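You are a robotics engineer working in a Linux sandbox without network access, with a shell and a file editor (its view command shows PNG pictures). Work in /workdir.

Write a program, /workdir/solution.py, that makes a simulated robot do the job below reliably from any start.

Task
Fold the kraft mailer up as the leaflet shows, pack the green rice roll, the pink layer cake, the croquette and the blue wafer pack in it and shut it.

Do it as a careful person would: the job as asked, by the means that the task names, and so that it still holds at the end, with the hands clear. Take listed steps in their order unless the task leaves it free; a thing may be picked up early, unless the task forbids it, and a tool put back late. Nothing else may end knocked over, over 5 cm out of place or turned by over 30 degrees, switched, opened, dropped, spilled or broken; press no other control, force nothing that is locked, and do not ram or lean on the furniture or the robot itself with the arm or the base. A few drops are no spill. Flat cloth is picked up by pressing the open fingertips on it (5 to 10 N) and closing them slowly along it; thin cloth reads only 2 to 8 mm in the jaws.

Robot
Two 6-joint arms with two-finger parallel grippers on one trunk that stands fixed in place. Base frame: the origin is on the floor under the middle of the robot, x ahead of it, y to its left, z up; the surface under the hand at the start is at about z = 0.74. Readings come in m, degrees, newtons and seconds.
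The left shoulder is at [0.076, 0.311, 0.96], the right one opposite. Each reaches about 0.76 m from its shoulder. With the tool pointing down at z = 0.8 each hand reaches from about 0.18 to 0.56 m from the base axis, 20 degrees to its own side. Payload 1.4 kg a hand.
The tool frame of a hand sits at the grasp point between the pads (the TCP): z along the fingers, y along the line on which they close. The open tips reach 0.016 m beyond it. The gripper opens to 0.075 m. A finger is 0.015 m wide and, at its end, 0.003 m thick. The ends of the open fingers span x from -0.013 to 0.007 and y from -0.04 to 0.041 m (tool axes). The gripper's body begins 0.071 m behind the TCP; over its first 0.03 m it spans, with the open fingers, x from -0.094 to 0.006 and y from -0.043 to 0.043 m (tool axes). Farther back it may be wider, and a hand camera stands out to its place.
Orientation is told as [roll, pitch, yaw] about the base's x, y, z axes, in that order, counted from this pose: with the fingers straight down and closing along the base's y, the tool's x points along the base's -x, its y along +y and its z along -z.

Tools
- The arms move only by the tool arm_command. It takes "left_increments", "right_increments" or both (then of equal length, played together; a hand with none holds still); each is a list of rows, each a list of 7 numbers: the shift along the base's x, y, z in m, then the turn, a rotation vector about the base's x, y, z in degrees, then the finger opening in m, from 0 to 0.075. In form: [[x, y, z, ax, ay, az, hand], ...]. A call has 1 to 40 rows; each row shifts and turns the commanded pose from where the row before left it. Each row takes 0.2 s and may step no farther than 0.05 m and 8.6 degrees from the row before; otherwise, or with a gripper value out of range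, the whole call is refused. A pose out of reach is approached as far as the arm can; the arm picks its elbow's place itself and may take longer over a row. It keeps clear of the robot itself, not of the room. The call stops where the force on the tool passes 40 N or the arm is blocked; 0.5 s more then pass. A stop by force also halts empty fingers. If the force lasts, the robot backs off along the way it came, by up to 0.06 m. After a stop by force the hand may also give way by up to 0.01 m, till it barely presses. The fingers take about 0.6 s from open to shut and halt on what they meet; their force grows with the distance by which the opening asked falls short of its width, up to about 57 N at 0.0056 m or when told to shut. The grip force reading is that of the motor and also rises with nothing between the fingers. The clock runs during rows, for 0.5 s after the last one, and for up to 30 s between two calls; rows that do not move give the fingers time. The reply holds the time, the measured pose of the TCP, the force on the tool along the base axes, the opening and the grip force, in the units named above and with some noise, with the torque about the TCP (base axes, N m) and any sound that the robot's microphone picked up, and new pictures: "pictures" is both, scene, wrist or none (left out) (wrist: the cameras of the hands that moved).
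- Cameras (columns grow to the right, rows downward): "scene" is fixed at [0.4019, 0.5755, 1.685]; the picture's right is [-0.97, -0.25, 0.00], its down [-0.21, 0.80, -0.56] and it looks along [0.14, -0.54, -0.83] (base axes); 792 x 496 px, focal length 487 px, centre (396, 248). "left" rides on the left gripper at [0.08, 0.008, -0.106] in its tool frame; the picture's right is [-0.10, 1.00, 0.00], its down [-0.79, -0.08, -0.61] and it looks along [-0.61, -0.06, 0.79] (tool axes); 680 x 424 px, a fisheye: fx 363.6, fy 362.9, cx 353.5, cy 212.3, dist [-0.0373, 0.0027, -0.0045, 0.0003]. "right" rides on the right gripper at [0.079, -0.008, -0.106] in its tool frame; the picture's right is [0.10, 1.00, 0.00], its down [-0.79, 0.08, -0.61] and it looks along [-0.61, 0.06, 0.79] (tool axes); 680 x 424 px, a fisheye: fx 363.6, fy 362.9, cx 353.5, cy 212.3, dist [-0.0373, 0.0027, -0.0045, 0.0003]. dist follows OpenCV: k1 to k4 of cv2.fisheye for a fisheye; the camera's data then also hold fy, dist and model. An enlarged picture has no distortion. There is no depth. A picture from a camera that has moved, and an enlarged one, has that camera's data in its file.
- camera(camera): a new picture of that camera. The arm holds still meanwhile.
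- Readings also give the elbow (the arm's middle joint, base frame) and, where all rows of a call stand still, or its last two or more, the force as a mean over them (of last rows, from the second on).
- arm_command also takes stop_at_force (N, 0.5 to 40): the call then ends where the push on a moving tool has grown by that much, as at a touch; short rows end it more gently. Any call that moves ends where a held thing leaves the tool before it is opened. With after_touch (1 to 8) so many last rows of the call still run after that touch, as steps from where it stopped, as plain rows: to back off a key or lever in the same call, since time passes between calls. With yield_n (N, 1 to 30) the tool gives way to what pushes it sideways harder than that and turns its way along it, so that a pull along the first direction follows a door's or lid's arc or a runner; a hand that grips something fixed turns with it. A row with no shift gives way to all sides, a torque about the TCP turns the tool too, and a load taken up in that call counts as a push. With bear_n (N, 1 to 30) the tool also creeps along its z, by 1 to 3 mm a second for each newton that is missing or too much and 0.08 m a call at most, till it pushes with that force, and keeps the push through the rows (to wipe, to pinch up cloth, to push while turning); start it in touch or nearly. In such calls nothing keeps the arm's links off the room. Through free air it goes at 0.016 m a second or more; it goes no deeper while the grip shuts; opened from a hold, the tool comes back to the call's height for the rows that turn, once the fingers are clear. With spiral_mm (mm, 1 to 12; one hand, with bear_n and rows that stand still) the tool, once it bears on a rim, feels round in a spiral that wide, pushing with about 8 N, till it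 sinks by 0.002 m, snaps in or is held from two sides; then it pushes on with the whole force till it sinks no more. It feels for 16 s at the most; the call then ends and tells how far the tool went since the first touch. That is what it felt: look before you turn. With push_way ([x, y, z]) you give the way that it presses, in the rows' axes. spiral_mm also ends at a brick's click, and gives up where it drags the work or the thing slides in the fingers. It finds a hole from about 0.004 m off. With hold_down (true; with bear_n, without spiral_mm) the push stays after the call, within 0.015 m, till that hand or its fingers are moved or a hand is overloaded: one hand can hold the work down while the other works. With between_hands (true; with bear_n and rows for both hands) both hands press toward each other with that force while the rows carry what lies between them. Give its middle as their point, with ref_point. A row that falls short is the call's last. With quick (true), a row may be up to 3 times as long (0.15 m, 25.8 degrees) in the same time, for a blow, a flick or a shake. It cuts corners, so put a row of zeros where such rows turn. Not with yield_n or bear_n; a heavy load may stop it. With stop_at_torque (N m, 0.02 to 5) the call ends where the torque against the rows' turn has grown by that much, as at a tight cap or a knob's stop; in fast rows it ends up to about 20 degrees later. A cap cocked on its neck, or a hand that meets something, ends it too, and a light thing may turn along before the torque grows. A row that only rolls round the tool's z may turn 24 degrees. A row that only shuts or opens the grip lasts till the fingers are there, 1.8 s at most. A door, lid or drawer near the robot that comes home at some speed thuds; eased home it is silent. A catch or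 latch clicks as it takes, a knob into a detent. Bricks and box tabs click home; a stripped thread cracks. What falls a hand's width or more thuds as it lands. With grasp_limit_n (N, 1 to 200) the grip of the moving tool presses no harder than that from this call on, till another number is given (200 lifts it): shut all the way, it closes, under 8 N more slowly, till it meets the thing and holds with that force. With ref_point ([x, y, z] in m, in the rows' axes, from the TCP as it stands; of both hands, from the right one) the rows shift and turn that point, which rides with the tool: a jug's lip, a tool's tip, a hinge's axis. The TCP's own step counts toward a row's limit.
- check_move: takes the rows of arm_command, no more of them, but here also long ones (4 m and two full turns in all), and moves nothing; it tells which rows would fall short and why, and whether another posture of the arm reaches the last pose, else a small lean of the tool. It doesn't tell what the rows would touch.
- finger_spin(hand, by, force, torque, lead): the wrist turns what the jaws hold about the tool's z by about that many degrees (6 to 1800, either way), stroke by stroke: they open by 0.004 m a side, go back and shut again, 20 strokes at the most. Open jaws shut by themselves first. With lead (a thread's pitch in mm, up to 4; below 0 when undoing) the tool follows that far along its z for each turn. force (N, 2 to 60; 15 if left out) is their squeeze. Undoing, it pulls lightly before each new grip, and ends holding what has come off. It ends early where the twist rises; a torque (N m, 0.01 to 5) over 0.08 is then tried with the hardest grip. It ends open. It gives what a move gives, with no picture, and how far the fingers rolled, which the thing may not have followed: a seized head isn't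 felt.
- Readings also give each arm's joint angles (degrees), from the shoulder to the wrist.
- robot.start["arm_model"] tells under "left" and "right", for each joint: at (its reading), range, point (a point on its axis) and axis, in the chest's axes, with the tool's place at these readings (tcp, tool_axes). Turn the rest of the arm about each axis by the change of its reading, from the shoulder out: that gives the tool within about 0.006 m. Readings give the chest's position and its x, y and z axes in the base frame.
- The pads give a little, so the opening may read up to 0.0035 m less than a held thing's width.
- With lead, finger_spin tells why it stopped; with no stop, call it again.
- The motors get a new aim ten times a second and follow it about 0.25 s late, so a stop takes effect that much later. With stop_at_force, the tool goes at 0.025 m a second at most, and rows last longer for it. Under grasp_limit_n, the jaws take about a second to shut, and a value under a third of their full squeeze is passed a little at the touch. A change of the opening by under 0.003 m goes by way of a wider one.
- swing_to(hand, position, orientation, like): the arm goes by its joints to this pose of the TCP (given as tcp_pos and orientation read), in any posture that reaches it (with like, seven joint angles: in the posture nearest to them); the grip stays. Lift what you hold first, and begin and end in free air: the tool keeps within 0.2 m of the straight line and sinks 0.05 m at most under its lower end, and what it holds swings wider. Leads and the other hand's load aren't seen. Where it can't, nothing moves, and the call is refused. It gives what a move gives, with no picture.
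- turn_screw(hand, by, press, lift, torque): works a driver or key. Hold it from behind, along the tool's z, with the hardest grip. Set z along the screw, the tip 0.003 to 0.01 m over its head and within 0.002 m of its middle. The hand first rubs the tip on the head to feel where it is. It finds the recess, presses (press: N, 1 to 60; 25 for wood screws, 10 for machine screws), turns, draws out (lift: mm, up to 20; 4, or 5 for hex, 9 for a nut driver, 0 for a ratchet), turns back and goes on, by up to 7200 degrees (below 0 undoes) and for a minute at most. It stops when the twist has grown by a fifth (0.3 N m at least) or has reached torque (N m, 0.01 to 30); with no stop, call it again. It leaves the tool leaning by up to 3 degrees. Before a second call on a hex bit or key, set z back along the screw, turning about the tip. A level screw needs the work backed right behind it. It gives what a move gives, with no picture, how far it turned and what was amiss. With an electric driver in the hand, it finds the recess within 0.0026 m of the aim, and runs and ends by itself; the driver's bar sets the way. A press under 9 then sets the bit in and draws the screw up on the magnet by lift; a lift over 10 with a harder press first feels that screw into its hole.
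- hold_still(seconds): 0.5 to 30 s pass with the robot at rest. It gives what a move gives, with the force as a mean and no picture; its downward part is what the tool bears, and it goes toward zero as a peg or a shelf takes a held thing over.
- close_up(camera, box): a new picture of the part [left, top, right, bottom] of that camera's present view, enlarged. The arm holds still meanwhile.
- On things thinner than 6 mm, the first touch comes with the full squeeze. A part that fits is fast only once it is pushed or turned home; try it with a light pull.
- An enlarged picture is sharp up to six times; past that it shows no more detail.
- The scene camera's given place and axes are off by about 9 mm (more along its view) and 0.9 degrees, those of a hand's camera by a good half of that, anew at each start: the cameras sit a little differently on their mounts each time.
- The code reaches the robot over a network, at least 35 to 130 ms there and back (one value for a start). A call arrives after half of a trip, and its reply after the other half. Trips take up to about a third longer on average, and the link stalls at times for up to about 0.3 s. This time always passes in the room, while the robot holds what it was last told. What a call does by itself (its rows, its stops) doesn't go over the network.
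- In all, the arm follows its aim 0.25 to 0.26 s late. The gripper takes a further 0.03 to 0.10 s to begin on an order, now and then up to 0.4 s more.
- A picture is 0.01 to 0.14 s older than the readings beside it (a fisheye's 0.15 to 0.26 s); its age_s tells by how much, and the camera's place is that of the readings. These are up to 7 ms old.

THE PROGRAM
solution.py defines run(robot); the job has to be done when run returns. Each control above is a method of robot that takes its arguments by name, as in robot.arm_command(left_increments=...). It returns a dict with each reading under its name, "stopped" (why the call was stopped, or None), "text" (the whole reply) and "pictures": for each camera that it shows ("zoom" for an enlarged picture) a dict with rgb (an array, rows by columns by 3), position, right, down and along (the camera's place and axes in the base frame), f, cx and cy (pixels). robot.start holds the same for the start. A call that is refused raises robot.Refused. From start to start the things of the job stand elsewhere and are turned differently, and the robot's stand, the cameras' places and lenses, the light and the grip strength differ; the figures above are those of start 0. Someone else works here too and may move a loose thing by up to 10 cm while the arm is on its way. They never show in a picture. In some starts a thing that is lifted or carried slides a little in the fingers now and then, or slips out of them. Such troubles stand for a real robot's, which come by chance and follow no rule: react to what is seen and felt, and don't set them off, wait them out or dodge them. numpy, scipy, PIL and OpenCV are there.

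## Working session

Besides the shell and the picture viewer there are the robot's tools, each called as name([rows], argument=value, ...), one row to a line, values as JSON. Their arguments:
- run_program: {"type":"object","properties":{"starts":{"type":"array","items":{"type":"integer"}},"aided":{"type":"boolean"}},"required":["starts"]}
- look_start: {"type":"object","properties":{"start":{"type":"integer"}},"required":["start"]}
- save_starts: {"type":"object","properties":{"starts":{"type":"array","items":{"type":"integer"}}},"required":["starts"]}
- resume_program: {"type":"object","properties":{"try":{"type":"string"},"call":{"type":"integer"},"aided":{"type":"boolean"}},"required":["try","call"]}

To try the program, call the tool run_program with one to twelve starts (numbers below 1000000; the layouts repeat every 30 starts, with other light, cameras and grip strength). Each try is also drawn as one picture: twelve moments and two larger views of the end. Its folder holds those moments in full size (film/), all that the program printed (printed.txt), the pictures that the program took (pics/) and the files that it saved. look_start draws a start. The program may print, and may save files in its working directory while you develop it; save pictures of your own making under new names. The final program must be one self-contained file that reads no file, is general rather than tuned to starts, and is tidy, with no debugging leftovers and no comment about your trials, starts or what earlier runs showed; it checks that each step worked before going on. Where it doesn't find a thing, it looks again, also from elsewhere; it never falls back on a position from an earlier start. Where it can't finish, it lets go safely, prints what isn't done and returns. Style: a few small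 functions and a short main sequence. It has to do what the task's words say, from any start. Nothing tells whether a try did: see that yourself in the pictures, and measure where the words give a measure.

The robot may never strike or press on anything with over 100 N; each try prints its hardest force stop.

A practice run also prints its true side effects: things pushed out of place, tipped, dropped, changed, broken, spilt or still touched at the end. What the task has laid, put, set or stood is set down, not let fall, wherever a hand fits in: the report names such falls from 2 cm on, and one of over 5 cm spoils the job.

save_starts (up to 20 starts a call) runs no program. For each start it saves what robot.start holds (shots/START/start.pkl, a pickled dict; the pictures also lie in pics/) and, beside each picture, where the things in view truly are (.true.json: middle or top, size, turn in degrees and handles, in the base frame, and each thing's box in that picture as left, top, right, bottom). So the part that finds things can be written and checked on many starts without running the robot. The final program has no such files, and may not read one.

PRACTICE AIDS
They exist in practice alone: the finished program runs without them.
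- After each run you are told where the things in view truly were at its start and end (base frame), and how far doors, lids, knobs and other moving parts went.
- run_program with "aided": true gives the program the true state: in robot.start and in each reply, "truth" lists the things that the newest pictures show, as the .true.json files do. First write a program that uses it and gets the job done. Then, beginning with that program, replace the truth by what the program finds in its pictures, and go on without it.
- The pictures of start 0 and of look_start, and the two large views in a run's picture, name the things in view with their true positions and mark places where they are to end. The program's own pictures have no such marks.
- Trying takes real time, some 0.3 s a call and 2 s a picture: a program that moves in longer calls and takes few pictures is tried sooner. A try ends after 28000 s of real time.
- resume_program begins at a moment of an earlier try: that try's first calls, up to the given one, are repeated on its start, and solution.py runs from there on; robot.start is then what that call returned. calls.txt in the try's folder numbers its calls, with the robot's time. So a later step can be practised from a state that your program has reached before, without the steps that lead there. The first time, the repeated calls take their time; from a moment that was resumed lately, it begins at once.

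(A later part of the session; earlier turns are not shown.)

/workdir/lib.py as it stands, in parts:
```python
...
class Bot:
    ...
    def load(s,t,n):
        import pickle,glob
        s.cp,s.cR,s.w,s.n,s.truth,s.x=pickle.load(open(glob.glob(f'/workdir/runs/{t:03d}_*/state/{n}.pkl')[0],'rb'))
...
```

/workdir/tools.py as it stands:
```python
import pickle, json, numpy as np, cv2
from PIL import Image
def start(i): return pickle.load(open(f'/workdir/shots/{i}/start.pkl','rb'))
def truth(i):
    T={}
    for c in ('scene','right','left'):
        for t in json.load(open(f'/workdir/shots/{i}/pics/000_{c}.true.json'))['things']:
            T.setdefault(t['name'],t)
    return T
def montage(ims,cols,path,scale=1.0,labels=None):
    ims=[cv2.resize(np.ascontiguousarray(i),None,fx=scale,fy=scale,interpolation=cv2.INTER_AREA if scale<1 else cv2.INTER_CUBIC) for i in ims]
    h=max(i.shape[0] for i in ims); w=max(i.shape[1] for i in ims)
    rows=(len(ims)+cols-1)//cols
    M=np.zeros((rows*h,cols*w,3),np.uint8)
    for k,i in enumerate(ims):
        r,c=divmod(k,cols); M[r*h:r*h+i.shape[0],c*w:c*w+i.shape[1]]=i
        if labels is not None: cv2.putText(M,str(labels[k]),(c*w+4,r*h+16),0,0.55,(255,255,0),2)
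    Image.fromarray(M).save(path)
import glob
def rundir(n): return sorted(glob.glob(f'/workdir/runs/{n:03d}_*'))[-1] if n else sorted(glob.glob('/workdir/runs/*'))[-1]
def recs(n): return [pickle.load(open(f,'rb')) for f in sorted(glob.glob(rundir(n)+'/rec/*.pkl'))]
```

```bash
cd /workdir; cat src/h_sides.py src/i_pack.py
```

```text
# ---------------------------------------------------------------- ears and side walls

LETTER = {'left': 'L', 'right': 'R'}


def slanted(card, name, outward, forward):
    """The direction that leans from the vertical to the hand's own side and to the box's front by these angles."""
    return unit(UP + np.tan(np.radians(outward)) * card.way(-SIDE[name], 0) + np.tan(np.radians(forward)) * card.way(0, -1))


def fold_ear(rig, name, wall, most=168):
    """Sweep the ear on this hand's side of the front or back wall round, nearly flat against that wall."""
    card, back = rig.belief.card(), wall == 'back'
    own, ear = card.way(-SIDE[name], 0), f'{wall} ear {LETTER[name]}'
    hinge = Hinge(card.on(wall, -SIDE[name] * 89.4, 84 if back else -84), own, card.R[NAMES.index(wall)][:, 2])
    axes = tool_axes(slanted(card, name, *((42, 22) if back else (25, -8))), own + 0.45 * back * card.way(0, 1))
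    first = card.angle[ear]
    rig.move({name: [(hinge.at(first, 110, 12) + UP * 0.06, axes, 0.0), (hinge.at(first, 85, 12), None, None),
                     (hinge.at(first, 42, 10), None, None)]}, speed=0.04)
    rig.move({name: [(hinge.at(a, 40, 5) - UP * np.interp(a, [70, 130], [0, 0.012 * back]), None, None, 2.5 * hinge.way(a + 90))
                     for a in np.linspace(first, most, 11)[1:]]}, speed=0.02)
    peek(rig, name)  #D
    rig.move({name: [(hinge.at(a, 40, 5), None, None) for a in range(most - 20, 45, -20)]
              + [(hinge.at(30, 90) + UP * 0.05, None, None)]})
    rig.belief.expect(ear, 86, 8)
    rig.belief.doubt('back', 5)


def side_path(card, name):
    """The open hand's way round a side wall: its inner finger raises the flap and rolls the inner wall down."""
    own, front, u = card.way(-SIDE[name], 0), card.way(0, -1), -SIDE[name]
    foot, top = Hinge(card.at(u * 91.7, -15, 0.8), own), Hinge(card.at(u * 88.5, -15, 62.8), UP, -own)

    def pose(hinge, angle, lever, outward, forward, gap, force):
        axes = spin(np.cross(UP, own), outward) @ tool_axes(leaning(front, forward), front)
        across = axes[:, 1] * np.sign(axes[:, 1] @ own)
        return hinge.at(angle, lever, 2) + across * gap / 2000, axes, gap / 1000, force * hinge.way(angle + 90)

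    return [pose(foot, 8, 145, 35, 0, 0, 0), pose(foot, 7, 105, 40, 0, 0, 0), pose(foot, 30, 110, 45, 5, 0, 1),
            pose(foot, 50, 113, 45, 10, 0, 1), pose(foot, 70, 114, 35, 20, 25, 1), pose(foot, 90, 114, 25, 25, 50, 1),
            pose(top, 30, 52, 25, 25, 55, 2), pose(top, 60, 52, 25, 25, 60, 2), pose(top, 90, 52, 25, 25, 62, 2),
            pose(top, 120, 52, 18, 25, 55, 2), pose(top, 150, 52, 8, 25, 34, 1), pose(top, 175, 50, 0, 25, 14, 0)]


def roll_side(rig, name, holder):
    """Raise the side wall on this hand's side, roll its inner wall down and press its tabs home."""
    belief, hand, L = rig.belief, rig.hands[name], LETTER[name]
    path = side_path(belief.card(), name)
    rig.move({name: [(path[0][0] + UP * 0.08, *path[0][1:3]), path[0]]}, speed=0.04)
    holder.roll(9)
    rig.move({name: [path[1]]})
    holder.roll(-9, 8)
    rig.clicks = 0
    rig.move({name: path[2:]}, speed=0.015)
    belief.loosen(4, 1.5)
    tip = path[-1][0]
    for squeeze, push in ((28, 13), (40, 16), (40, 20), (55, 24)):
        rig.move({name: [(tip, None, 0.0)]}, grasp_limit_n=squeeze, rest=2)
        if hand.opening < 0.0035:
            raise Failed(f'the fingers did not catch the {name} wall')
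        for crease in ('outer ', 'top ', 'inner '):
            belief.expect(crease + L, 90, 0.5)
        if hand.opening < 0.009:
            rig.move({name: [(tip, None, 0.0)]}, grasp_limit_n=0.75 * push, rest=1)
            rig.move({name: [(tip - UP * 0.003, None, 0.0, -push * UP)]}, rest=2)
        peek(rig, name, hand.opening, rig.clicks)  #D
        if rig.clicks >= 2:
            rig.move({name: [(tip, None, 0.0)]}, grasp_limit_n=200, rest=2)
            rig.holds[name] = 'outer ' + L
            return
    raise Failed(f'the tabs of the {name} wall did not click home')


def side_hold(rig, name):
    u = -SIDE[name]
    return Hold(rig, name, 'outer ' + LETTER[name], (u * 124, -12, 2.5), (u, -0.55), (0, -1))


def ear_hold(rig, name):
    u = -SIDE[name]
    return Hold(rig, name, 'back ear ' + LETTER[name], (u * 127, 88), (u * 1.07, 1), (u, -1))


def fold_ears(rig, name):
    """Fold in both ears on one hand's side while the other hand holds the front wall."""
    card = rig.look(name, unsure=['back'])
    for wall in ('back', 'front'):
        ear = f'{wall} ear {LETTER[name]}'
        for _ in range(3):
            if card.angle[ear] < 70:
                fold_ear(rig, name, wall)
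                card = rig.look(name, unsure=[ear, 'back'])
        if card.angle[ear] < 70:
            raise Failed(f'the {name} {wall} ear did not stay folded')


def first_ears(rig):
    hold = front_hold(rig, rig.lid_hand).take()
    fold_ears(rig, rig.front_hand)
    hold.release()
    rig.belief.expect('front', 90, 4)
    rig.park(hold.name)


def second_ears(rig):
    rig.look(*HANDS)
    front_hold(rig, rig.front_hand).take().bend({'front': 90})
    fold_ears(rig, rig.lid_hand)


def first_side(rig):
    """While one hand holds the back wall upright by its ear, the other rolls its side wall."""
    name = rig.front_hand
    front = front_hold(rig, name).take()
    hold = ear_hold(rig, rig.lid_hand).take()
    hold.bend({'back': 90, hold.panel: 90}, force=8)
    front.release()
    rig.belief.expect('front', 90, 4)
    rig.park(name)
    if rig.look(name, unsure=['back']).angle['back'] < 82:
        raise Failed('the back wall could not be held upright')
    roll_side(rig, name, hold)
    hold.release()
    rig.belief.expect('back', 89, 2)
    rig.park(hold.name)


def second_side(rig):
    """While one hand holds the finished side wall, the other rolls its own."""
    name, hold = rig.lid_hand, side_hold(rig, rig.front_hand).take()
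    rig.look(name)
    roll_side(rig, name, hold)
    side_hold(rig, name).release()
    rig.park(name)


def centre_box(rig):
    """Set the box where both hands reach into it."""
    place = 0.442, rig.station(0.13, 0.0)[1], -90
    hold = side_hold(rig, rig.front_hand).take()
    hold.carry(*place)
    hold.release()
    rig.park(*HANDS)
    if not rig.look(*HANDS, 'scene', mm=5).near(*place):
        raise Failed('the box could not be set in place')


# ---------------------------------------------------------------- packing

class Snack:
    """A snack's hand, hue and least colour strength, size, the shape of its coloured part, and its place in the box."""

    def __init__(self, name, hand, hue, strength, size, corner, foot, slot):
        self.name, self.hand, self.hue, self.strength, self.slot = name, hand, hue, strength, slot
        self.size = np.array(size) / 1000
        ball = unit(np.array([p for p in np.ndindex(3, 3, 3) if p != (1, 1, 1)]) - 1) * corner / 1000
        core = np.array(list(np.ndindex(2, 2, 2))) * 2 - 1
        self.shape = (core[:, None] * (self.size / 2 - corner / 1000) + ball).reshape(-1, 3)
        self.shape[:, 2] = np.maximum(self.shape[:, 2], foot / 1000 - self.size[2] / 2)

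    def patches(self, picture):
        """The convex outlines of the patches of this snack's colour."""
        log = np.log(cv2.GaussianBlur(picture['rgb'].astype(np.float32), (0, 0), 0.8) + 8)
        colour = ((log[..., 0] - log[..., 1]) + 1j * (log[..., 2] - log[..., 1])) * np.exp(-1j * np.radians(self.hue))
        least = max(self.strength, np.percentile(colour.real, 90) + 0.1)
        mask = (colour.real > least) & (np.abs(colour.imag) < 0.4 * colour.real) & (log.max(2) > 3.6)
        mask = (cv2.blur(mask.astype(np.float32), (3, 3)) > 0.4).astype(np.uint8)
        near = int(0.016 * picture['f'] / max(picture['position'][2] - TABLE, 0.1))
        count, groups = cv2.connectedComponents(cv2.dilate(mask, np.ones((near, near))))
        patches = [np.argwhere((groups == k) & (mask > 0))[:, ::-1] for k in range(1, count)]
        return [cv2.convexHull(np.ascontiguousarray(p, np.int32))[:, 0] + 0.5 for p in patches if len(p) > 25]

    def find(self, belief, picture, z=TABLE + 0.0135):
        """The snack's middle, the yaw of its length, and how well its patch fits (0 to 1); None if it is not seen."""
        cam, best = belief.camera(picture)[0], None

        def footprint(pixels):
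            m = cv2.moments(cv2.convexHull((1000 * on_plane(cam, pixels, z)[:, :2]).astype(np.float32)))
            spread = np.sqrt(np.abs(np.linalg.eigvalsh([[m['mu20'], m['mu11']], [m['mu11'], m['mu02']]])) / max(m['m00'], 1))
            return (np.array([m['m10'], m['m01'], 0.0]) / max(m['m00'], 1) / 1000 + UP * z,
                    np.degrees(np.arctan2(2 * m['mu11'], m['mu20'] - m['mu02'])) / 2, spread + 1e-3)

        for patch in self.patches(picture):
            seen = middle, yaw, _ = footprint(patch)
            if not (0.12 < middle[0] < 0.85 and abs(middle[1]) < 0.75):
                continue
            for _ in range(6):
                drawn = footprint(project(cam, middle + self.shape @ spin(UP, yaw).T))
                middle, yaw = middle + seen[0] - drawn[0], yaw + np.clip(wrap(2 * (seen[1] - drawn[1])) / 2, -15, 15)
            fit = np.prod(np.minimum(seen[2] / drawn[2], drawn[2] / seen[2]))
            if fit > 0.35 and (best is None or fit > best[2]):
                best = middle, yaw, fit
        return best


SNACKS = [Snack('green rice roll', 'left', -114, 0.35, (66, 28, 21), 8, 0, (-42, 29)),
          Snack('blue wafer pack', 'right', 124, 0.26, (59, 32, 18), 3, 0, (25, 28)),
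          Snack('pink layer cake', 'left', 16, 0.38, (54, 32, 20), 1, 12, (-45, -17)),
          Snack('croquette', 'right', -64, 0.62, (66, 27, 21), 10, 0, (22, -18))]


def spot(rig, snack, *cameras):
    """The best sight of a snack in new pictures of these cameras, or None."""
    sights = [snack.find(rig.belief, rig.picture(camera)) for camera in cameras]
    return max([sight for sight in sights if sight], key=lambda sight: sight[2], default=None)


def search(rig, snack):
    """Look for a snack from several places until it is seen."""
    side = SIDE[snack.hand]
    for x, y, camera in ((0.38, 0.38, -AHEAD), (0.36, 0.25, side * LEFT), (0.34, 0.45, side * LEFT - AHEAD),
                         (0.34, 0.3, -side * LEFT - AHEAD), (0.45, 0.3, -AHEAD)):
        rig.travel({snack.hand: (np.array([x, side * y, 0.98]), tool_axes(UP, camera), 0.0)})
        sight = spot(rig, snack, snack.hand)
        if not sight or sight[2] < 0.6:
            sight = max([s for s in (sight, spot(rig, snack, 'scene')) if s], key=lambda s: s[2], default=None)
        if sight:
            return sight
    raise Failed(f'the {snack.name} was not found')


def grip_axes(hand, tip, yaw):
    """The most upright way of the hand to span a snack that lies at this yaw, with its lean; None if out of reach."""
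    home = unit((hand.chain.points[1] - tip) * [1, 1, 0])
    for lean, tilt, twist in ((0, 0, 0), (0, 6, 0), (12, 6, 0), (24, 8, 0), (24, 10, 10), (34, 10, 10)):
        for way in sorted((spin(UP, yaw + half) @ AHEAD for half in (0, 180)), key=lambda way: -way @ home):
            way = spin(UP, np.clip(np.degrees(np.arcsin(np.cross(way, home)[2])), -twist, twist)) @ way
            across = np.cross(UP, way)
            axes = spin(way, -tilt * np.sign(across @ home)) @ tool_axes(leaning(way, lean), way)
            if all(hand.reaches(tip + UP * z, axes) for z in (0.0, 0.06)):
                return axes
    return None


def lower(rig, name, tip, slack):
    """Go gently down to a point. Returns whether the fingertips got to within so much of its height."""
    rig.move({name: [(tip, None, None)]}, speed=0.007)
    return rig.hands[name].pose()[0][2] < tip[2] + slack


def holds(rig, snack):
    return 0.014 < rig.hands[snack.hand].opening < snack.size[1] + 0.008


def pick(rig, snack, sight):
    """Close in on a snack, looking on the way, and take it. Returns whether the hand holds it."""
    name, height = snack.hand, 0.06
    for _ in range(6):
        tip = sight[0] * [1, 1, 0] + UP * (TABLE + 0.007)
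        axes = grip_axes(rig.hands[name], tip, sight[1])
        if axes is None:
            coax(rig, snack, sight)
            return False
        rig.travel({name: (tip + UP * height, axes, 0.062)})
        before, sight = sight, spot(rig, snack, name)
        log('pick', snack.name, height, sight and (sight[0] * 1000, round(sight[1]), round(sight[2], 2)), rig.robot.seen.get(snack.name, {}).get('centre'), rig.robot.seen.get(snack.name, {}).get('yaw'))  #D
        if not sight:
            return False
        if np.linalg.norm(sight[0] - before[0]) > 0.009 or abs(wrap(2 * (sight[1] - before[1]))) > 16:
            rig.move({name: [(tip + UP * 0.06, None, None)]})
            height = 0.06
        elif height > 0.03:
            height = 0.026
        else:
            tip[:2] = sight[0][:2]
            if lower(rig, name, tip, 0.009):
                rig.move({name: [(None, None, 0.0)]}, grasp_limit_n=14, rest=2)
            rig.move({name: [(tip + UP * 0.05, None, None)]}, speed=0.012)
            return holds(rig, snack)
    return False


def place(rig, snack):
    """Carry a snack to its place in the box and set it down there. Returns whether it was still held by then."""
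    name, hand, belief, (u, v) = snack.hand, rig.hands[snack.hand], rig.belief, snack.slot
    lean, forward = min(np.degrees(np.arcsin(-hand.aim[1][2, 0])), 22), 21 * (v > 0)
    shy = v - 0.3 * forward

    def pose(u, v, z):
        card = belief.card()
        return card.at(u, v, z), tool_axes(slanted(card, name, lean, forward), card.way(-SIDE[name], 0)), 0.0

    rig.travel({name: pose(-SIDE[name] * 200, -20, 95)})
    for _ in range(4):
        if not holds(rig, snack):
            return False
        rig.move({name: [pose(u, -10, 95)]})
        picture = rig.picture(name)
        belief.loosen(8, 4)
        belief.update([picture])
        tip = hand.pose()[0]
        sight = snack.find(belief, picture, tip[2] + 0.0065)
        off = 1000 * (sight[0] - tip) @ belief.card().axes[:, 0] + 4 * -SIDE[name] if sight else 0.0
        off = np.clip(off - np.clip(off, -2, 2), -20, 20)
        log('held', snack.name, round(hand.opening, 4), sight and (belief.card().local(sight[0]) - belief.card().local(tip), round(sight[1]), round(sight[2], 2)))  #D
        rig.move({name: [pose(u - off, shy, 80)]})
        if lower(rig, name, pose(u - off, shy, 46)[0], 0.009) and lower(rig, name, pose(u - off, v, 5)[0], 0.01):
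            held, width = holds(rig, snack), hand.opening
            rig.move({name: [(None, None, width + more) for more in (0.0, 0.004, 0.008, 0.01)]}, grasp_limit_n=200, rest=1)
            rig.move({name: [(pose(u - off, v - 0.6 * forward, 40)[0], None, None), (pose(u, -15, 100)[0], None, None)]}, speed=0.02)
            return held
    raise Failed(f'the {snack.name} would not go down into the box')


def coax(rig, snack, sight):
    """Draw a snack that lies beyond the hand's grasp nearer, with the fingertips on its top."""
    name, hand = snack.hand, rig.hands[snack.hand]
    home = unit((hand.chain.points[1] - sight[0]) * [1, 1, 0])
    top = sight[0] + UP * snack.size[2] / 2
    axes = hand.within_reach(top + UP * 0.04, tool_axes(UP, SIDE[name] * np.cross(home, UP) + 0.3 * home))
    rig.travel({name: (top + UP * 0.04, axes, 0.0)})
    sight = spot(rig, snack, name) or sight
    way = spin(UP, sight[1]) @ AHEAD
    top = sight[0] + UP * snack.size[2] / 2 + way * np.sign(way @ home) * 0.012
    rig.move({name: [(top + UP * 0.015, None, None)]})
    lower(rig, name, top - UP * 0.004, 1.0)
    rig.move({name: [(top, None, None, -4 * UP), (top + home * 0.05, None, None, 2 * home - 4 * UP)]}, speed=0.01)
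    rig.lift_off(name, 0.06)


def packed(rig, snack):
    """Whether the hand above the box sees the snack lie in it, clear of where the wings and the tuck go."""
    picture = rig.picture(snack.hand)
    rig.belief.loosen(5, 3)
    rig.belief.update([picture])
    sight = snack.find(rig.belief, picture, TABLE + 0.012)
    log('packed', snack.name, sight and (rig.belief.card().local(sight[0]), round(sight[1]), round(sight[2], 2)))  #D
    return bool(sight) and (np.abs(rig.belief.card().local(sight[0])[:2]) < [56, 44]).all()


def pack(rig):
    for snack in SNACKS:
        for _ in range(7):
            if pick(rig, snack, search(rig, snack)) and place(rig, snack) and packed(rig, snack):
                break
        else:
            raise Failed(f'the {snack.name} could not be packed')
        rig.park(snack.hand)
```

```bash
cd /workdir; cat src/j_lid.py src/k_main.py; cat lg.sh reach.py rr.py mont.py tmp/ed.py; cat solution.py
```

```text
# ---------------------------------------------------------------- the lid

def follow(rig, angles, poses, speed=0.02):
    """Take creases to new angles, with each hand posed by a function of the card."""
    belief = rig.belief
    end = belief.x.copy()
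    end[[belief.index(crease) for crease in angles]] = np.radians(list(angles.values()))
    count = 2 + int(np.abs(end - belief.x).max() / np.radians(10))
    cards = [Card(state) for state in np.linspace(belief.x[belief.CARD], end[belief.CARD], count)[1:]]
    rig.move({name: [pose(card) for card in cards] for name, pose in poses.items()}, speed=speed, turning=6)
    for crease, angle in angles.items():
        belief.expect(crease, angle, 4)
    belief.loosen(3, 1.5)


def lid_hold(rig):
    return Hold(rig, 'right', 'lid', (53, 196, 0.8), (1.43, 1), (-1, 1.43))


def wing_hinge(card):
    lid = card.R[NAMES.index('lid')]
    return Hinge(card.on('lid', 83.3, 196), lid[:, 0], lid[:, 2])


def wing_path(card, hold):
    """The open hand's way round the right wing: one finger folds it flat, the other backs the lid."""
    hinge, axes = wing_hinge(card), hold.pose(card)[1]
    stations = ((-15, 75, 20), (-20, 34, 20), (0, 32, 20), (30, 32, 32), (60, 32, 43), (90, 32, 45), (110, 32, 38),
                (130, 32, 27), (150, 31, 16), (170, 30, 6))
    return [(hinge.at(angle, lever, 2) - hinge.up * gap / 2000, axes, gap / 1000,
             np.interp(angle, [0, 90, 150], [0, 3, 0]) * hinge.way(angle + 90)) for angle, lever, gap in stations]


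def fingertip(panel, point, axes, force):
    """A pose function for shut fingertips that push on the outer face of a panel."""
    k = NAMES.index(panel)
    return lambda card: (card.on(panel, *point), axes, 0.0, force * card.R[k][:, 2])


def right_wing(rig):
    """While the left hand steadies the lid, the right one folds its wing flat and pinches wing and lid together."""
    rig.look(*HANDS, mm=4)
    steady = Hold(rig, 'left', 'lid', (-60, 208), (-1.43, 1), (-1, -1.43), 85)
    steady.take()
    card, hold = rig.look('right'), lid_hold(rig)
    path = wing_path(card, hold)
    rig.travel({'right': (path[0][0] + card.axes @ [0.02, -0.04, 0.03], *path[0][1:3])})
    rig.move({'right': path[:1]})
    rig.move({'right': path[1:]}, speed=0.015)
    rig.move({'right': [(*hold.pose(card), 0.0)]}, rest=3)
    rig.belief.expect('wing R', 172, 1)
    steady.release()


def left_wing(rig):
    """The left hand pushes its wing in, and the right one lowers the lid until that wing is inside the wall."""
    card = rig.look('left')
    axes = tool_axes(slanted(card, 'left', 55, 0), card.way(-1, 0))
    wing = fingertip('wing L', (-121, 192, -5), axes, 2)
    rig.move({'left': [(card.on('wing L', u, v, -12), axes, 0.0) for u, v in ((-175, 200), (-121, 192))]}, speed=0.04)
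    follow(rig, {'wing L': 102}, {'left': wing})
    peek(rig, 'left')  #D
    follow(rig, {'lid': 45}, {'left': wing, 'right': rig.riding('right', 'lid')})
    card = rig.belief.card()
    rig.move({'left': [(card.on('wing L', -121, 192, -20), None, None),
                       (card.on('wing L', -121, 192, -60) + UP * 0.05, None, None)]})
    rig.belief.expect('wing L', 88, 4)


def tuck_in(rig):
    """The left fingertips bend the tuck and keep it bent while the right hand lowers it behind the front wall."""
    belief, k = rig.belief, NAMES.index('tuck')
    card = belief.card()
    axes = tool_axes(slanted(card, 'left', 25, 28), card.way(-1, 0))
    rig.travel({'left': (card.at(-130, -30, 210), axes, 0.0)})
    card = rig.look(*HANDS)
    keep, first, force = rig.riding('right', 'lid'), card.angle['lid'], np.array([0.0, 0.0, 3.0])
    rig.move({'left': [(card.on('tuck', -5, 280, off), axes, 0.0) for off in (-35, -10)]})
    for lid, tuck in [(first, a) for a in range(10, 111, 10)] + [(46, 114), (52, 113), (58, 111), (64, 108), (72, 103)]:
        belief.expect('lid', lid, 3)
        belief.expect('tuck', tuck, 4)
        card = belief.card()
        goal = card.on('tuck', -5, 233.8 + np.interp(tuck if lid < 46 else 118, [80, 118], [47, 36]), -3)
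        for _ in range(3):
            push = card.R[k] @ force
            rig.move({'left': [(goal, axes, 0.0, push)], 'right': [(*keep(card), -push * [1, 1, 0.7])]})
            short = (goal - rig.hands['left'].pose()[0]) @ card.R[k] * [0, 1, 1]
            force = np.clip(force + 200 * short, [0, -4, 0], [0, 4, 12])
            if np.linalg.norm(short) < 0.004:
                break
        if lid >= 46: peek(rig, 'left', force)  #D
    rig.move({'left': [(card.on('tuck', -5, 264, -25), None, None), (card.at(-20, -85, 135), None, None)],
              'right': [(None, None, None)]})
    belief.expect('tuck', 100, 5)


def shut_lid(rig):
    """The left hand takes the lid over, the right one draws out from under it, and the left one presses it shut."""
    card = rig.belief.card()
    axes = tool_axes(slanted(card, 'left', 20, 0), card.way(-1, 0))
    rig.move({'left': [(card.on('lid', -15, 195, -40), axes, 0.0)]})
    card = rig.look('left')
    finger = fingertip('lid', (-15, 195, -2), axes, 3)
    rig.move({'left': [(card.on('lid', -15, 195, -8), axes, 0.0), finger(card)]}, speed=0.01)
    (tip, grip), (across, along, inward) = rig.hands['right'].aim, card.R[NAMES.index('lid')].T
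    pivot = tip + 0.03 * across
    rig.move({'right': [(pivot + spin(along, a) @ (tip - pivot) - up * inward, spin(along, a) @ grip, gap) for a, gap, up in
                        ((0, 0.004, 0), (7, 0.009, 0), (14, 0.018, 0.002), (22, 0.032, 0.005))]}, turning=4)
    peek(rig, 'left')  #D
    tip, grip = rig.hands['right'].aim
    rig.move({'right': [(tip - 0.1 * grip[:, 2], None, None)]}, speed=0.015)
    rig.belief.expect('wing R', 100, 5)
    rig.park('right')
    rig.look('right', mm=8)
    press_lid(rig)


def press_lid(rig):
    """The left fingertips push the lid down onto the walls and hold it there a while."""
    card = rig.belief.card()
    finger = fingertip('lid', (-15, 195, -2), tool_axes(slanted(card, 'left', 20, 0), card.way(-1, 0)), 3)
    follow(rig, {'lid': 90, 'tuck': 88}, {'left': finger})
    rig.move({'left': [(None, None, None, -8 * UP)]})
    rig.wait(6)
    peek(rig, 'left')  #D
    rig.lift_off('left')
    rig.park('left')
    rig.belief.expect('lid', 87, 6)
    if rig.look(*HANDS, 'scene').angle['lid'] < 86:
        raise Failed('the lid did not stay shut')


# ---------------------------------------------------------------- the job

STEPS = (lay_out, crease_front, raise_back, turn_round, raise_front, first_ears, second_ears, first_side, second_side,
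         centre_box, pack, right_wing, left_wing, tuck_in, shut_lid)


def let_go(rig):
    """Open both hands, draw them back and up, and see how the mailer stands."""
    for name, hand in rig.hands.items():
        tip, axes = hand.pose()
        rig.move({name: [(tip, axes, max(hand.opening, 0.012) + 0.012), (tip - 0.08 * axes[:, 2] + 0.03 * UP, None, None)]},
                 speed=0.01, grasp_limit_n=200)
    rig.holds.clear()
    rig.park(*HANDS)
    boxed = min(rig.belief.card().angle['outer ' + side] for side in 'LR') > 45
    loose = [crease for crease in CREASES if crease.startswith(('lid', 'tuck', 'wing') if boxed else ('front', 'back'))]
    for crease in loose:
        rig.belief.doubt(crease, 4)
    rig.look(*HANDS, 'scene', mm=8, unsure=loose)


def attempt(rig, step):
    """Do a step, letting go and starting it afresh if it goes wrong. Returns what was wrong in the end, or None."""
    for _ in range(3):
        try:
            return step(rig)
        except (Failed, rig.robot.Refused) as error:
            trouble = error
            log('RETRY', step.__name__, error)  #D
            let_go(rig)
    return trouble


def run(robot):
    rig = Rig(robot)
    for k, step in enumerate(STEPS):
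        trouble = attempt(rig, step)
        if trouble:
            print(f'Stopped: {trouble}. Not done:', ', '.join(s.__name__.replace('_', ' ') for s in STEPS[k:]))
            return
    print('The mailer is folded, packed and shut.')
#!/bin/bash
# lg.sh RUN_START [from-step] [lines]
sed -n "/^== ${2:-lay_out}/,\$p" /workdir/runs/$1/log.txt | grep -v '^  File\|^    \|^Traceback\|^$' | cut -c1-${4:-190} | head -n ${3:-60}
"""kinematic dry run of the steps at a given room"""
import dev,sys
from dev import *
start=pickle.load(open('/workdir/shots/0/start.pkl','rb'))
class Fake:
    Refused=KeyError; start=start; seen={}; n=0
    def reply(s):
        r={'text':'heard: click, click','stopped':None}
        for h,H in s.rig.hands.items():
            q=H.chain.inverse(*H.told,H.aim_q)[0]; full=np.zeros(7); full[Chain.JOINTS]=np.degrees(q)
            r.update({h+'_joint angles':full,h+'_tcp_pos':H.told[0],h+'_orientation':Rotation.from_matrix(H.told[1]@DOWN).as_euler('xyz',degrees=True),h+'_wrist_force':np.zeros(3),h+'_gripper_width':max(H.told_opening,s.w)})
        return r
    def arm_command(s,**k): return s.reply()
    def hold_still(s,**k): return s.reply()
dev.log=lambda *a:None; dev.peek=lambda *a:None
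Rig.look=lambda s,*a,**k:s.belief.card(); Rig.picture=lambda s,c:None; Belief.update=lambda *a:None; Snack.find=lambda *a:None
W={}
def st(self,*a):
    r=dev._steer(self,*a); P=self.chain.forward(self.aim_q)[2]; d=np.linalg.norm(P[3]-P[1]); w=W.setdefault((NOW[0],self.name[0]),[0,0,None])
    if self.miss>w[0]: w[0]=self.miss; w[2]=np.degrees(self.aim_q).round().astype(int).tolist()
    w[1]=max(w[1],d); return r
Hand.steer=st; NOW=['']
_exp=Belief.expect
Belief.expect=lambda s,c,a,g:_exp(s,c,{('front',25):36,('back',9):13}.get((c,a),a),g)
def dry(room,edge=0.26,last=None):
    W.clear(); f=Fake(); f.w=0.006; rig=Rig(f); f.rig=rig; rig.room=room
    x,y,b=rig.station(0.245,0.38); side=1 if y>-0.031 else -1; rig.lid_hand,rig.front_hand=HANDS[::side]; b+=90*side-90; c=Card(np.r_[0,0,np.radians(b),np.zeros(16)])
    rig.belief.x[54:57]=[*(np.array([max(x,edge+0.1),y-0.03*side])-c.at(*HUB,0)[:2]),np.radians(b)]
    NOW[0]='pre'; rig.park(*HANDS)
    for step in STEPS[1:]:
        NOW[0]=step.__name__
        if step.__name__=='pack':
            for s in SNACKS:
                NOW[0]='place '+s.name[:5]; f.w=0.028; rig.move({s.hand:[(np.array([0.4,SIDE[s.hand]*0.35,0.82]),tool_axes(UP,-AHEAD),0.0)]}); place(rig,s); f.w=0.006; rig.park(s.hand)
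        else:
            try: step(rig)
            except Failed as e: print(step.__name__,e); break
        if step.__name__==last: break
    print('room',room,'y %.2f %.2f %.2f'%(y,rig.station(0.25,0.42)[1],rig.station(0.17,0.42)[1]),'edge',edge)
    for k,w in W.items():
        if w[0]>0.004 or w[1]>0.497: print('   ',k,'%.3f %.3f'%tuple(w[:2]),w[2] if w[0]>0.004 else '')
if __name__=='__main__':
    for room in eval(sys.argv[1]): dry(room[:2],*room[2:])
import pickle,glob,sys,numpy as np
np.set_printoptions(precision=1,suppress=True,linewidth=220)
run,h,a,b=sys.argv[1],sys.argv[2],int(sys.argv[3]),int(sys.argv[4])
d=sorted(glob.glob('runs/*'))[-1] if run=='last' else sorted(glob.glob(f'runs/{int(run):03d}_*'))[-1] if run.isdigit() else 'runs/'+run
for n in range(a,b+1):
    try: r=pickle.load(open(f'{d}/rec/{n:04d}.pkl','rb'))
    except FileNotFoundError: continue
    if r['call']=='camera':
        print(n,'cam',r['kw']['camera'],[(t['name'][:8],t['centre'],t['yaw']) for t in r.get('truth',[]) if len(sys.argv)>5 and any(w in t['name'] for w in sys.argv[5].split(','))]); continue
    odd=[l for l in r['text'].split('\n') if not l.startswith(('stops so far','clock','left_','right_','left joints','right joints','chest'))]
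    print(n,r['clock'],{k[0]:len(v) for k,v in r['kw'].items() if 'incr' in k},np.array(r[h+'_tcp_pos'])*1000,'F',r[h+'_wrist_force'],'w',r[h+'_gripper_width'],r[h+'_grip_force'],r['stopped'] or '',odd or '')
#!/usr/bin/env python3
import sys,glob,os
from tools import *
# usage: mont.py run(or 'last') pattern cols scale [from to]
run=sys.argv[1]
if run=='last': run=sorted(glob.glob('/workdir/runs/*'))[-1]
elif not os.path.isdir(run): run=sorted(glob.glob(f'/workdir/runs/{int(run):03d}_*'))[-1]
fs=sorted(sum([glob.glob(f'{run}/pics/*{p}*.png') if not p.startswith('@') else glob.glob(f'{run}/{p[1:]}*') for p in sys.argv[2].split(',')],[]))
if len(sys.argv)>5: fs=fs[int(sys.argv[5]):int(sys.argv[6])]
print(run,[os.path.basename(f)[:-4] for f in fs])
montage([np.array(Image.open(f).convert('RGB')) for f in fs],int(sys.argv[3]),'/workdir/tmp/v.png',float(sys.argv[4]),[os.path.basename(f)[:-4] for f in fs])
def sub(f,a,b,n=1):
    f='/workdir/'+f; s=open(f).read(); assert s.count(a)>=1,(f,a); open(f,'w').write(s.replace(a,b) if n==0 else s.replace(a,b,n))
def between(f,a,b,new):
    """replace from the start of a up to (not including) b"""
    f='/workdir/'+f; s=open(f).read(); i=s.index(a); j=s.index(b,i) if b else len(s); open(f,'w').write(s[:i]+new+s[j:])
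import sys; sys.path.insert(0,'/workdir')
from dev import *
def run(robot): whole(robot)
```

```bash
cd /workdir; for s in 0 22; do echo "--- $s"; ./lg.sh 076_start$s crease_front 45 170; done
```

```text
--- 0
== crease_front 20
25 r159 0.99 E(427,-98,4) T-E(-2,2,0)
scoop 39
scoop 1
34 r96 0.84>0.92 JUMP {'front': 15} E(426,-98,3) T-E(-1,2,-0) front 46/46
== raise_back 36
42 l102 0.95 E(421,-92,5) T-E(5,0,-1) front 36/46
scoop 1
49 l131 0.95 E(420,-94,5) T-E(6,1,0) front 35/46
scoop 1
56 l120 0.95 E(420,-94,5) T-E(6,1,-0) front 35/45 back 17/16
60 peek E(420,-94,5) T-E(6,0,-0) front 35/45 back 147/16 lid -6/-1 beL -20/0 beR -20/1 | tip [-5. 20. 20.] aim [-0. 14. 12.] F [-4.  6.  8.]
66 l84 r48 0.99 E(420,-97,6) T-E(5,3,-1) front 35/44 back 86/82 lid -0/3 beL -8/-7 beR -8/-5
== turn_round 66
  ! 73 stopped in row 20 (right hand): the force on the tool passed its limit at 40 N (the readin 
RETRY turn_round a hand was stopped on its way
  MISS 73 left 0.009 [ 30.  11.  80.  88.  90. -61.]
dev.Failed: a hand was stopped on its way
During handling of the above exception, another exception occurred:
dev.Failed: the left hand cannot reach where it is needed
--- 22
== crease_front 44
49 r134 0.94 E(417,-87,6) T-E(0,1,0)
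scoop 29
scoop 39
scoop 23
scoop 37
scoop 37
scoop 45
scoop 41
scoop 31
70 r103 0.93 E(414,-90,5) T-E(3,4,1)
scoop 0
77 r100 0.92 E(413,-90,5) T-E(4,4,1)
scoop 23
scoop 0
86 r100 0.93 E(413,-91,5) T-E(4,5,1)
scoop 0
93 r99 0.93 E(414,-90,5) T-E(3,4,1)
RETRY crease_front the front wall could not be lifted off the table
99 l161 r102 s113 0.87 E(412,-86,6) T-E(4,2,0)
104 r88 0.89 E(413,-88,5) T-E(4,2,1)
scoop 5
111 r97 0.93 E(413,-88,5) T-E(4,2,1)
scoop 0
118 r99 0.93 E(413,-88,5) T-E(4,2,1)
scoop 0
125 r99 0.93 E(413,-89,5) T-E(4,3,1)
scoop 0
132 r95 0.91 E(413,-88,5) T-E(4,2,1) front 40/41
== raise_back 134
140 l104 0.98 E(413,-84,6) T-E(4,3,1) front 34/41
scoop 1
147 l119 0.95 E(413,-88,6) T-E(3,6,1) back 16/16
151 peek E(413,-88,6) T-E(3,5,1) back 150/16 lid -13/-1 beL -28/-0 beR -28/2 | tip [-1. 13. 30.] aim [-0. 14. 12.] F [-2.  5. 10.]
157 l51 r45 0.99 E(410,-87,7) T-E(6,4,0) back 90/88 lid 0/3 beR -14/-7
== turn_round 157
  ! 164 stopped in row 20 (right hand): the force on the tool passed its limit at 40 N (the readin 
RETRY turn_round a hand was stopped on its way
  MISS 164 left 0.006 [ 30.   8.  84.  88.  90. -60.]
dev.Failed: a hand was stopped on its way
During handling of the above exception, another exception occurred:
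dev.Failed: the left hand cannot reach where it is needed
```

```bash
cd /workdir; python3 rr.py 076_start0 right 66 76 | cut -c1-330; ls runs/076_start0/ov runs/076_start0/film | head -80 | tr '\n' ' '
```

```text
66 cam right []
67 146.8 {'r': 3} [ 477.6 -245.1  821.6] F [-9.8, 1.6, 0.7] w 0.0401 0.1  
68 148.3 {'r': 4} [ 471.3 -191.7  773.5] F [1.8, -0.2, 0.8] w 0.0401 0.0  
69 150.1 {'r': 5} [ 471.2 -188.   775.5] F [1.2, -0.7, 0.2] w 0.0012 56.4  
70 153.2 {'r': 12} [ 464.6 -151.7  800.2] F [-7.0, -1.1, 3.0] w 0.0012 57.0  
71 157.8 {} [ 464.7 -151.4  800.3] F [-3.0, -1.8, 4.5] w 0.0012 56.9  
72 159.6 {'r': 6} [ 466.5 -163.8  797.7] F [3.1, 0.4, 2.7] w 0.0012 56.9  
73 164.6 {'r': 20} [380.5 -53.8 800.1] F [2.2, 1.0, 0.1] w 0.0012 57.4 stopped in row 20 (right hand): the force on the tool passed its limit at 40 N (the readings are from after the stop); the commanded pose is now the measured one ['stopped in row 20 (right hand): the force on the tool passed its limit at 40 N (the readings ar
runs/076_start0/film: 00_0s.png 01_12s.png 02_30s.png 03_40s.png 04_49s.png 05_63s.png 06_83s.png 07_97s.png 08_111s.png 09_135s.png 10_153s.png 11_165s.png  runs/076_start0/ov: 0004_left.jpg 0004_right.jpg 0004_scene.jpg 0012_left.jpg 0012_right.jpg 0012_scene.jpg 0020_left.jpg 0020_right.jpg 0020_scene.jpg 0025_right.jpg 0034_right.jpg 0042_left.jpg 0049_left.jpg 0056_left.jpg 0060_peek.jpg 0066_left.jpg 0066_right.jpg 
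```

```bash
cd /workdir; python3 - <<'E'
import pickle,numpy as np
np.set_printoptions(precision=1,suppress=True,linewidth=200)
r=pickle.load(open('runs/076_start0/rec/0073.pkl','rb'))
print(r['text'])
a=np.array(r['kw']['right_increments']); a[:,:3]*=1000; print(a)
print(pickle.load(open('runs/076_start0/rec/0072.pkl','rb'))['text'])
E
python3 mont.py runs/076_start0 @film/10,@film/11 2 1
```

```text
clock: 164.6
left_tcp_pos: [0.3376, 0.1862, 0.998]
left_orientation: [2.0, -1.7, -90.7]
left_wrist_force: [-0.7, 0.3, -0.8]
left_wrist_torque: [-0.03, 0.0, 0.03]
left_gripper_width: 0.0748
left_grip_force: 0.1
left_joint angles: [29.4, 7.9, 0.0, 91.7, 77.8, 89.5, -61.2]
left_elbow: [0.1103, 0.2691, 1.2208]
right_tcp_pos: [0.3805, -0.0538, 0.8001]
right_orientation: [13.1, -1.1, -74.3]
right_wrist_force: [2.2, 1.0, 0.1]
right_wrist_torque: [0.01, -0.03, 0.0]
right_gripper_width: 0.0012
right_grip_force: 57.4
right_joint angles: [33.6, 27.7, 0.0, 115.0, 25.1, 95.0, 107.3]
right_elbow: [0.1791, -0.2222, 1.192]
right joints allow a turn about the tool's z of: [10.0, -230.0]
chest position: [-0.0001, 0.0001, 0.9601]
chest axes: [[1.0, 0.0, 0.0], [0.0, 1.0, 0.0], [0.0, 0.0, 1.0]]
stops so far: 1, the hardest at 40 N
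stopped in row 20 (right hand): the force on the tool passed its limit at 40 N (the readings are from after the stop); the commanded pose is now the measured one
[[  4.1   2.9  24.2   0.8  -0.8  -0.1   0. ]
 [ -5.1   2.6  -4.1  -0.1  -0.2  -5.3   0. ]
 [ -4.6   2.1  -0.3  -0.3  -0.2  -4.4   0. ]
 [ -4.9   3.1  -0.2  -0.   -0.2  -4.4   0. ]
 [ -5.9   5.6  -0.1   0.1  -0.2  -4.2   0. ]
 [ -5.2   3.7  -0.    0.1  -0.2  -4.5   0. ]
 [ -5.2   3.7  -0.    0.1  -0.2  -4.5   0. ]
 [ -5.4   5.2  -0.    0.1  -0.2  -4.5   0. ]
 [ -5.4   5.2   0.    0.2  -0.2  -4.5   0. ]
 [ -5.4   5.2   0.    0.2  -0.2  -4.5   0. ]
 [ -5.3   6.7   0.1   0.2  -0.2  -4.5   0. ]
 [ -5.3   6.7   0.1   0.2  -0.2  -4.5   0. ]
 [ -5.3   6.7   0.1   0.2  -0.2  -4.5   0. ]
 [ -4.8   8.1   0.1   0.2  -0.2  -4.5   0. ]
 [ -4.8   8.1   0.2   0.2  -0.2  -4.5   0. ]
 [ -4.8   8.2   0.2   0.2  -0.2  -4.5   0. ]
 [ -4.1   9.4   0.2   0.2  -0.2  -4.5   0. ]
 [ -4.2   9.4   0.2   0.2  -0.1  -4.5   0. ]
 [ -6.2   8.   -0.4  -0.1   0.3  -4.5   0. ]
 [ -6.4  -5.7 -28.1  -1.6   1.7   0.    0. ]]
clock: 159.6
left_tcp_pos: [0.3376, 0.1859, 0.9982]
left_orientation: [2.1, -1.7, -90.8]
left_wrist_force: [1.3, -0.4, 0.6]
left_wrist_torque: [0.02, 0.03, 0.02]
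left_gripper_width: 0.0748
left_grip_force: 0.1
left_joint angles: [29.5, 7.9, 0.0, 91.7, 77.8, 89.5, -61.3]
left_elbow: [0.1103, 0.2691, 1.2208]
right_tcp_pos: [0.4665, -0.1638, 0.7977]
right_orientation: [10.6, 0.2, 6.1]
right_wrist_force: [3.1, 0.4, 2.7]
right_wrist_torque: [0.07, -0.05, -0.06]
right_gripper_width: 0.0012
right_grip_force: 56.9
right_joint angles: [13.7, 52.3, 0.0, 71.5, 55.0, 79.5, 7.7]
right_elbow: [0.2831, -0.2445, 1.1187]
right joints allow a turn about the tool's z of: [110.0, -130.0]
chest position: [-0.0002, 0.0001, 0.9601]
chest axes: [[1.0, 0.0, 0.0001], [0.0, 1.0, 0.0], [-0.0001, 0.0, 1.0]]
runs/076_start0 ['10_153s', '11_165s']
```

View /workdir/tmp/v.png

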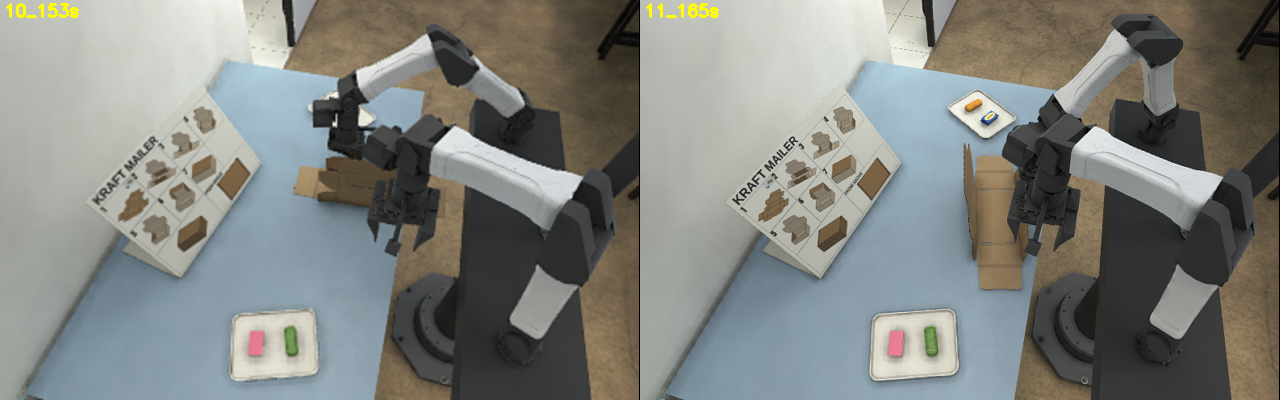

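```bash
cd /workdir; python3 rr.py 076_start22 right 49 133 | cut -c1-110 | awk 'NR<=8 || NR>=21'
```

```text
49 cam right []
50 109.2 {'r': 14} [ 463.7 -187.   767. ] F [-7.7, -0.6, 1.8] w 0.0399 0.1  
51 111.7 {'r': 9} [ 462.4 -173.3  757.4] F [-6.1, -9.1, 5.2] w 0.0407 3.8  
52 112.8 {'r': 2} [ 455.9 -146.1  773.4] F [0.7, 0.0, -1.8] w 0.0401 0.0  
53 115.4 {'r': 10} [ 463.1 -173.   757.6] F [-4.0, -9.2, 4.6] w 0.0407 4.0  
54 116.4 {'r': 2} [ 452.5 -136.6  774.3] F [-1.1, 1.6, -1.8] w 0.0398 0.0  
55 119.0 {'r': 10} [ 462.8 -173.4  757.6] F [-2.0, -9.0, 3.8] w 0.0407 3.9  
56 120.0 {'r': 2} [ 456.9 -151.7  770.6] F [-0.7, -1.0, -2.9] w 0.0401 0.1  
69 145.9 {'r': 3} [ 464.  -179.1  839.7] F [1.9, 1.3, -1.9] w 0.0398 0.1  
70 cam right []
71 148.1 {'r': 7} [ 459.2 -192.7  765.6] F [2.9, 0.7, -0.1] w 0.0398 0.2  
72 150.5 {'r': 9} [ 457.4 -174.5  757.6] F [4.8, -6.5, 4.9] w 0.0402 3.7  
73 151.5 {'r': 2} [ 457.7 -174.3  766.4] F [4.1, -5.9, -2.2] w 0.0402 3.7  
74 154.2 {'r': 10} [ 449.9 -128.8  816.3] F [-2.3, -0.6, 0.2] w 0.0399 0.1  
75 157.8 {} [ 449.9 -128.7  816.4] F [0.4, 0.3, 0.3] w 0.0399 0.0  
76 159.0 {'r': 3} [ 458.9 -184.2  834. ] F [-0.7, 0.6, -1.0] w 0.0399 0.1  
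77 cam right []
78 161.2 {'r': 7} [ 459.5 -191.6  765.8] F [-0.5, -0.9, 1.1] w 0.0399 0.0  
79 163.7 {'r': 9} [ 456.7 -174.7  757.2] F [-2.1, -7.3, 5.7] w 0.0405 2.8  
80 164.7 {'r': 2} [ 451.4 -153.6  770.3] F [-4.5, -2.4, -0.6] w 0.0399 0.1  
81 167.3 {'r': 10} [ 457.6 -174.9  757.3] F [-1.6, -7.3, 4.9] w 0.0403 2.8  
82 168.3 {'r': 2} [ 457.8 -174.4  765.7] F [1.0, -7.3, -2.7] w 0.0404 3.4  
83 170.9 {'r': 10} [ 448.8 -128.6  816.4] F [-2.7, -0.6, 0.1] w 0.0398 0.0  
84 174.5 {} [ 448.9 -128.4  816.6] F [2.2, -0.8, 0.3] w 0.0398 0.1  
85 175.8 {'r': 3} [ 458.1 -185.6  835.4] F [-0.8, 1.1, -1.5] w 0.0398 0.1  
86 cam right []
87 178.0 {'r': 7} [ 458.4 -192.9  765.5] F [-5.7, -0.5, 1.5] w 0.0398 0.1  
88 180.4 {'r': 9} [ 455.7 -174.8  757.6] F [1.5, -7.6, 5.1] w 0.0404 3.0  
89 181.5 {'r': 2} [ 456.4 -174.4  768.4] F [8.7, -4.7, -3.4] w 0.0404 3.3  
90 184.1 {'r': 10} [ 450.3 -127.9  817.6] F [8.4, -0.8, -1.4] w 0.0402 0.0  
91 187.7 {} [ 450.4 -127.8  817.4] F [2.5, -0.6, -1.3] w 0.0402 0.2  
92 188.9 {'r': 3} [ 458.4 -185.3  834.4] F [-7.2, 0.9, -0.4] w 0.0402 0.1  
93 cam right []
94 192.8 {'l': 15} [ 459.1 -185.5  835.2] F [-0.2, 0.5, -0.7] w 0.0402 0.1  
95 196.0 {'r': 12} [ 464.6 -236.4  926.7] F [-4.8, 1.3, -1.4] w 0.052 0.1  
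96 199.7 {'l': 15, 'r': 15} [ 369.6 -334.9  966.2] F [5.9, 0.0, 1.8] w 0.0749 0.0  
97 cam left []
98 cam right []
99 cam scene []
100 204.2 {'l': 15} [ 369.4 -335.   966. ] F [2.6, 0.0, 0.2] w 0.0749 0.1  
101 205.2 {'l': 2} [ 369.4 -335.   965.9] F [2.2, 0.4, 0.4] w 0.0749 0.0  
102 206.8 {'l': 5} [ 369.4 -335.   965.9] F [1.7, -0.4, 1.3] w 0.0749 0.1  
103 208.2 {'l': 4} [ 369.4 -334.9  965.9] F [1.2, 0.5, 0.9] w 0.0749 0.0  
104 cam right []
105 211.9 {'r': 14} [ 456.3 -191.8  765.1] F [-7.0, -2.2, 1.2] w 0.0402 0.0  
106 214.3 {'r': 9} [ 455.5 -175.1  757.3] F [-1.8, -7.2, 8.2] w 0.0405 3.6  
107 215.3 {'r': 2} [ 455.  -170.2  769.1] F [8.1, 0.0, -3.2] w 0.04 0.1  
108 218.0 {'r': 10} [ 449.9 -127.7  816.1] F [-4.0, -0.4, 0.5] w 0.04 0.0  
109 221.6 {} [ 449.9 -127.8  816.4] F [1.5, -0.2, -0.1] w 0.04 0.3  
110 222.8 {'r': 3} [ 458.6 -184.6  834.8] F [-0.7, -0.4, -2.5] w 0.04 0.1  
111 cam right []
112 225.1 {'r': 7} [ 456.8 -193.   764.8] F [-1.8, -1.4, 1.5] w 0.04 0.0  
113 227.5 {'r': 9} [ 455.1 -175.4  757.7] F [6.5, -5.8, 4.7] w 0.0404 3.2  
114 228.5 {'r': 2} [ 454.9 -175.2  766.3] F [0.1, -7.2, -1.7] w 0.0404 3.7  
115 231.2 {'r': 10} [ 450.2 -129.1  816.9] F [5.0, -0.4, -1.6] w 0.0398 0.1  
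116 234.8 {} [ 449.7 -129.1  817.1] F [2.6, 0.4, -0.6] w 0.0398 0.1  
117 236.0 {'r': 3} [ 458.2 -186.2  834.7] F [5.3, -0.2, -1.0] w 0.0398 0.0  
118 cam right []
119 238.3 {'r': 7} [ 457.8 -193.2  764.5] F [1.0, 0.1, 1.3] w 0.0398 0.0  
120 240.7 {'r': 9} [ 455.2 -175.2  757.5] F [5.5, -6.3, 5.9] w 0.0406 3.2  
121 241.7 {'r': 2} [ 455.6 -175.2  766.1] F [1.6, -6.6, -1.4] w 0.0404 2.8  
122 244.4 {'r': 10} [ 450.  -128.5  817.4] F [7.2, -1.1, -1.9] w 0.04 0.0  
123 248.0 {} [ 450.  -128.5  817.1] F [2.2, -0.7, -0.4] w 0.04 0.1  
124 249.2 {'r': 3} [ 458.5 -184.9  834.1] F [-0.3, 0.2, -1.4] w 0.04 0.1  
125 cam right []
126 251.5 {'r': 7} [ 457.9 -192.7  765.3] F [-0.7, -0.2, 0.0] w 0.04 0.0  
127 253.9 {'r': 9} [ 455.9 -175.3  757.7] F [3.6, -7.2, 5.3] w 0.0404 2.5  
128 254.9 {'r': 2} [ 455.8 -174.9  766.8] F [1.5, -7.1, -2.2] w 0.0409 3.2  
129 257.8 {'r': 10} [ 452.4 -142.2  809.7] F [-6.5, -3.1, 0.3] w 0.0401 1.4  
130 261.4 {} [ 452.5 -141.7  810.2] F [-0.2, -1.9, -1.3] w 0.0401 1.1  
131 262.6 {'r': 3} [ 458.4 -188.5  834.3] F [0.4, -0.2, -1.5] w 0.04 0.0  
132 cam right []
133 263.8 {'r': 2} [ 460.  -222.7  839.1] F [-2.6, 1.2, -0.2] w 0.04 0.0  
```

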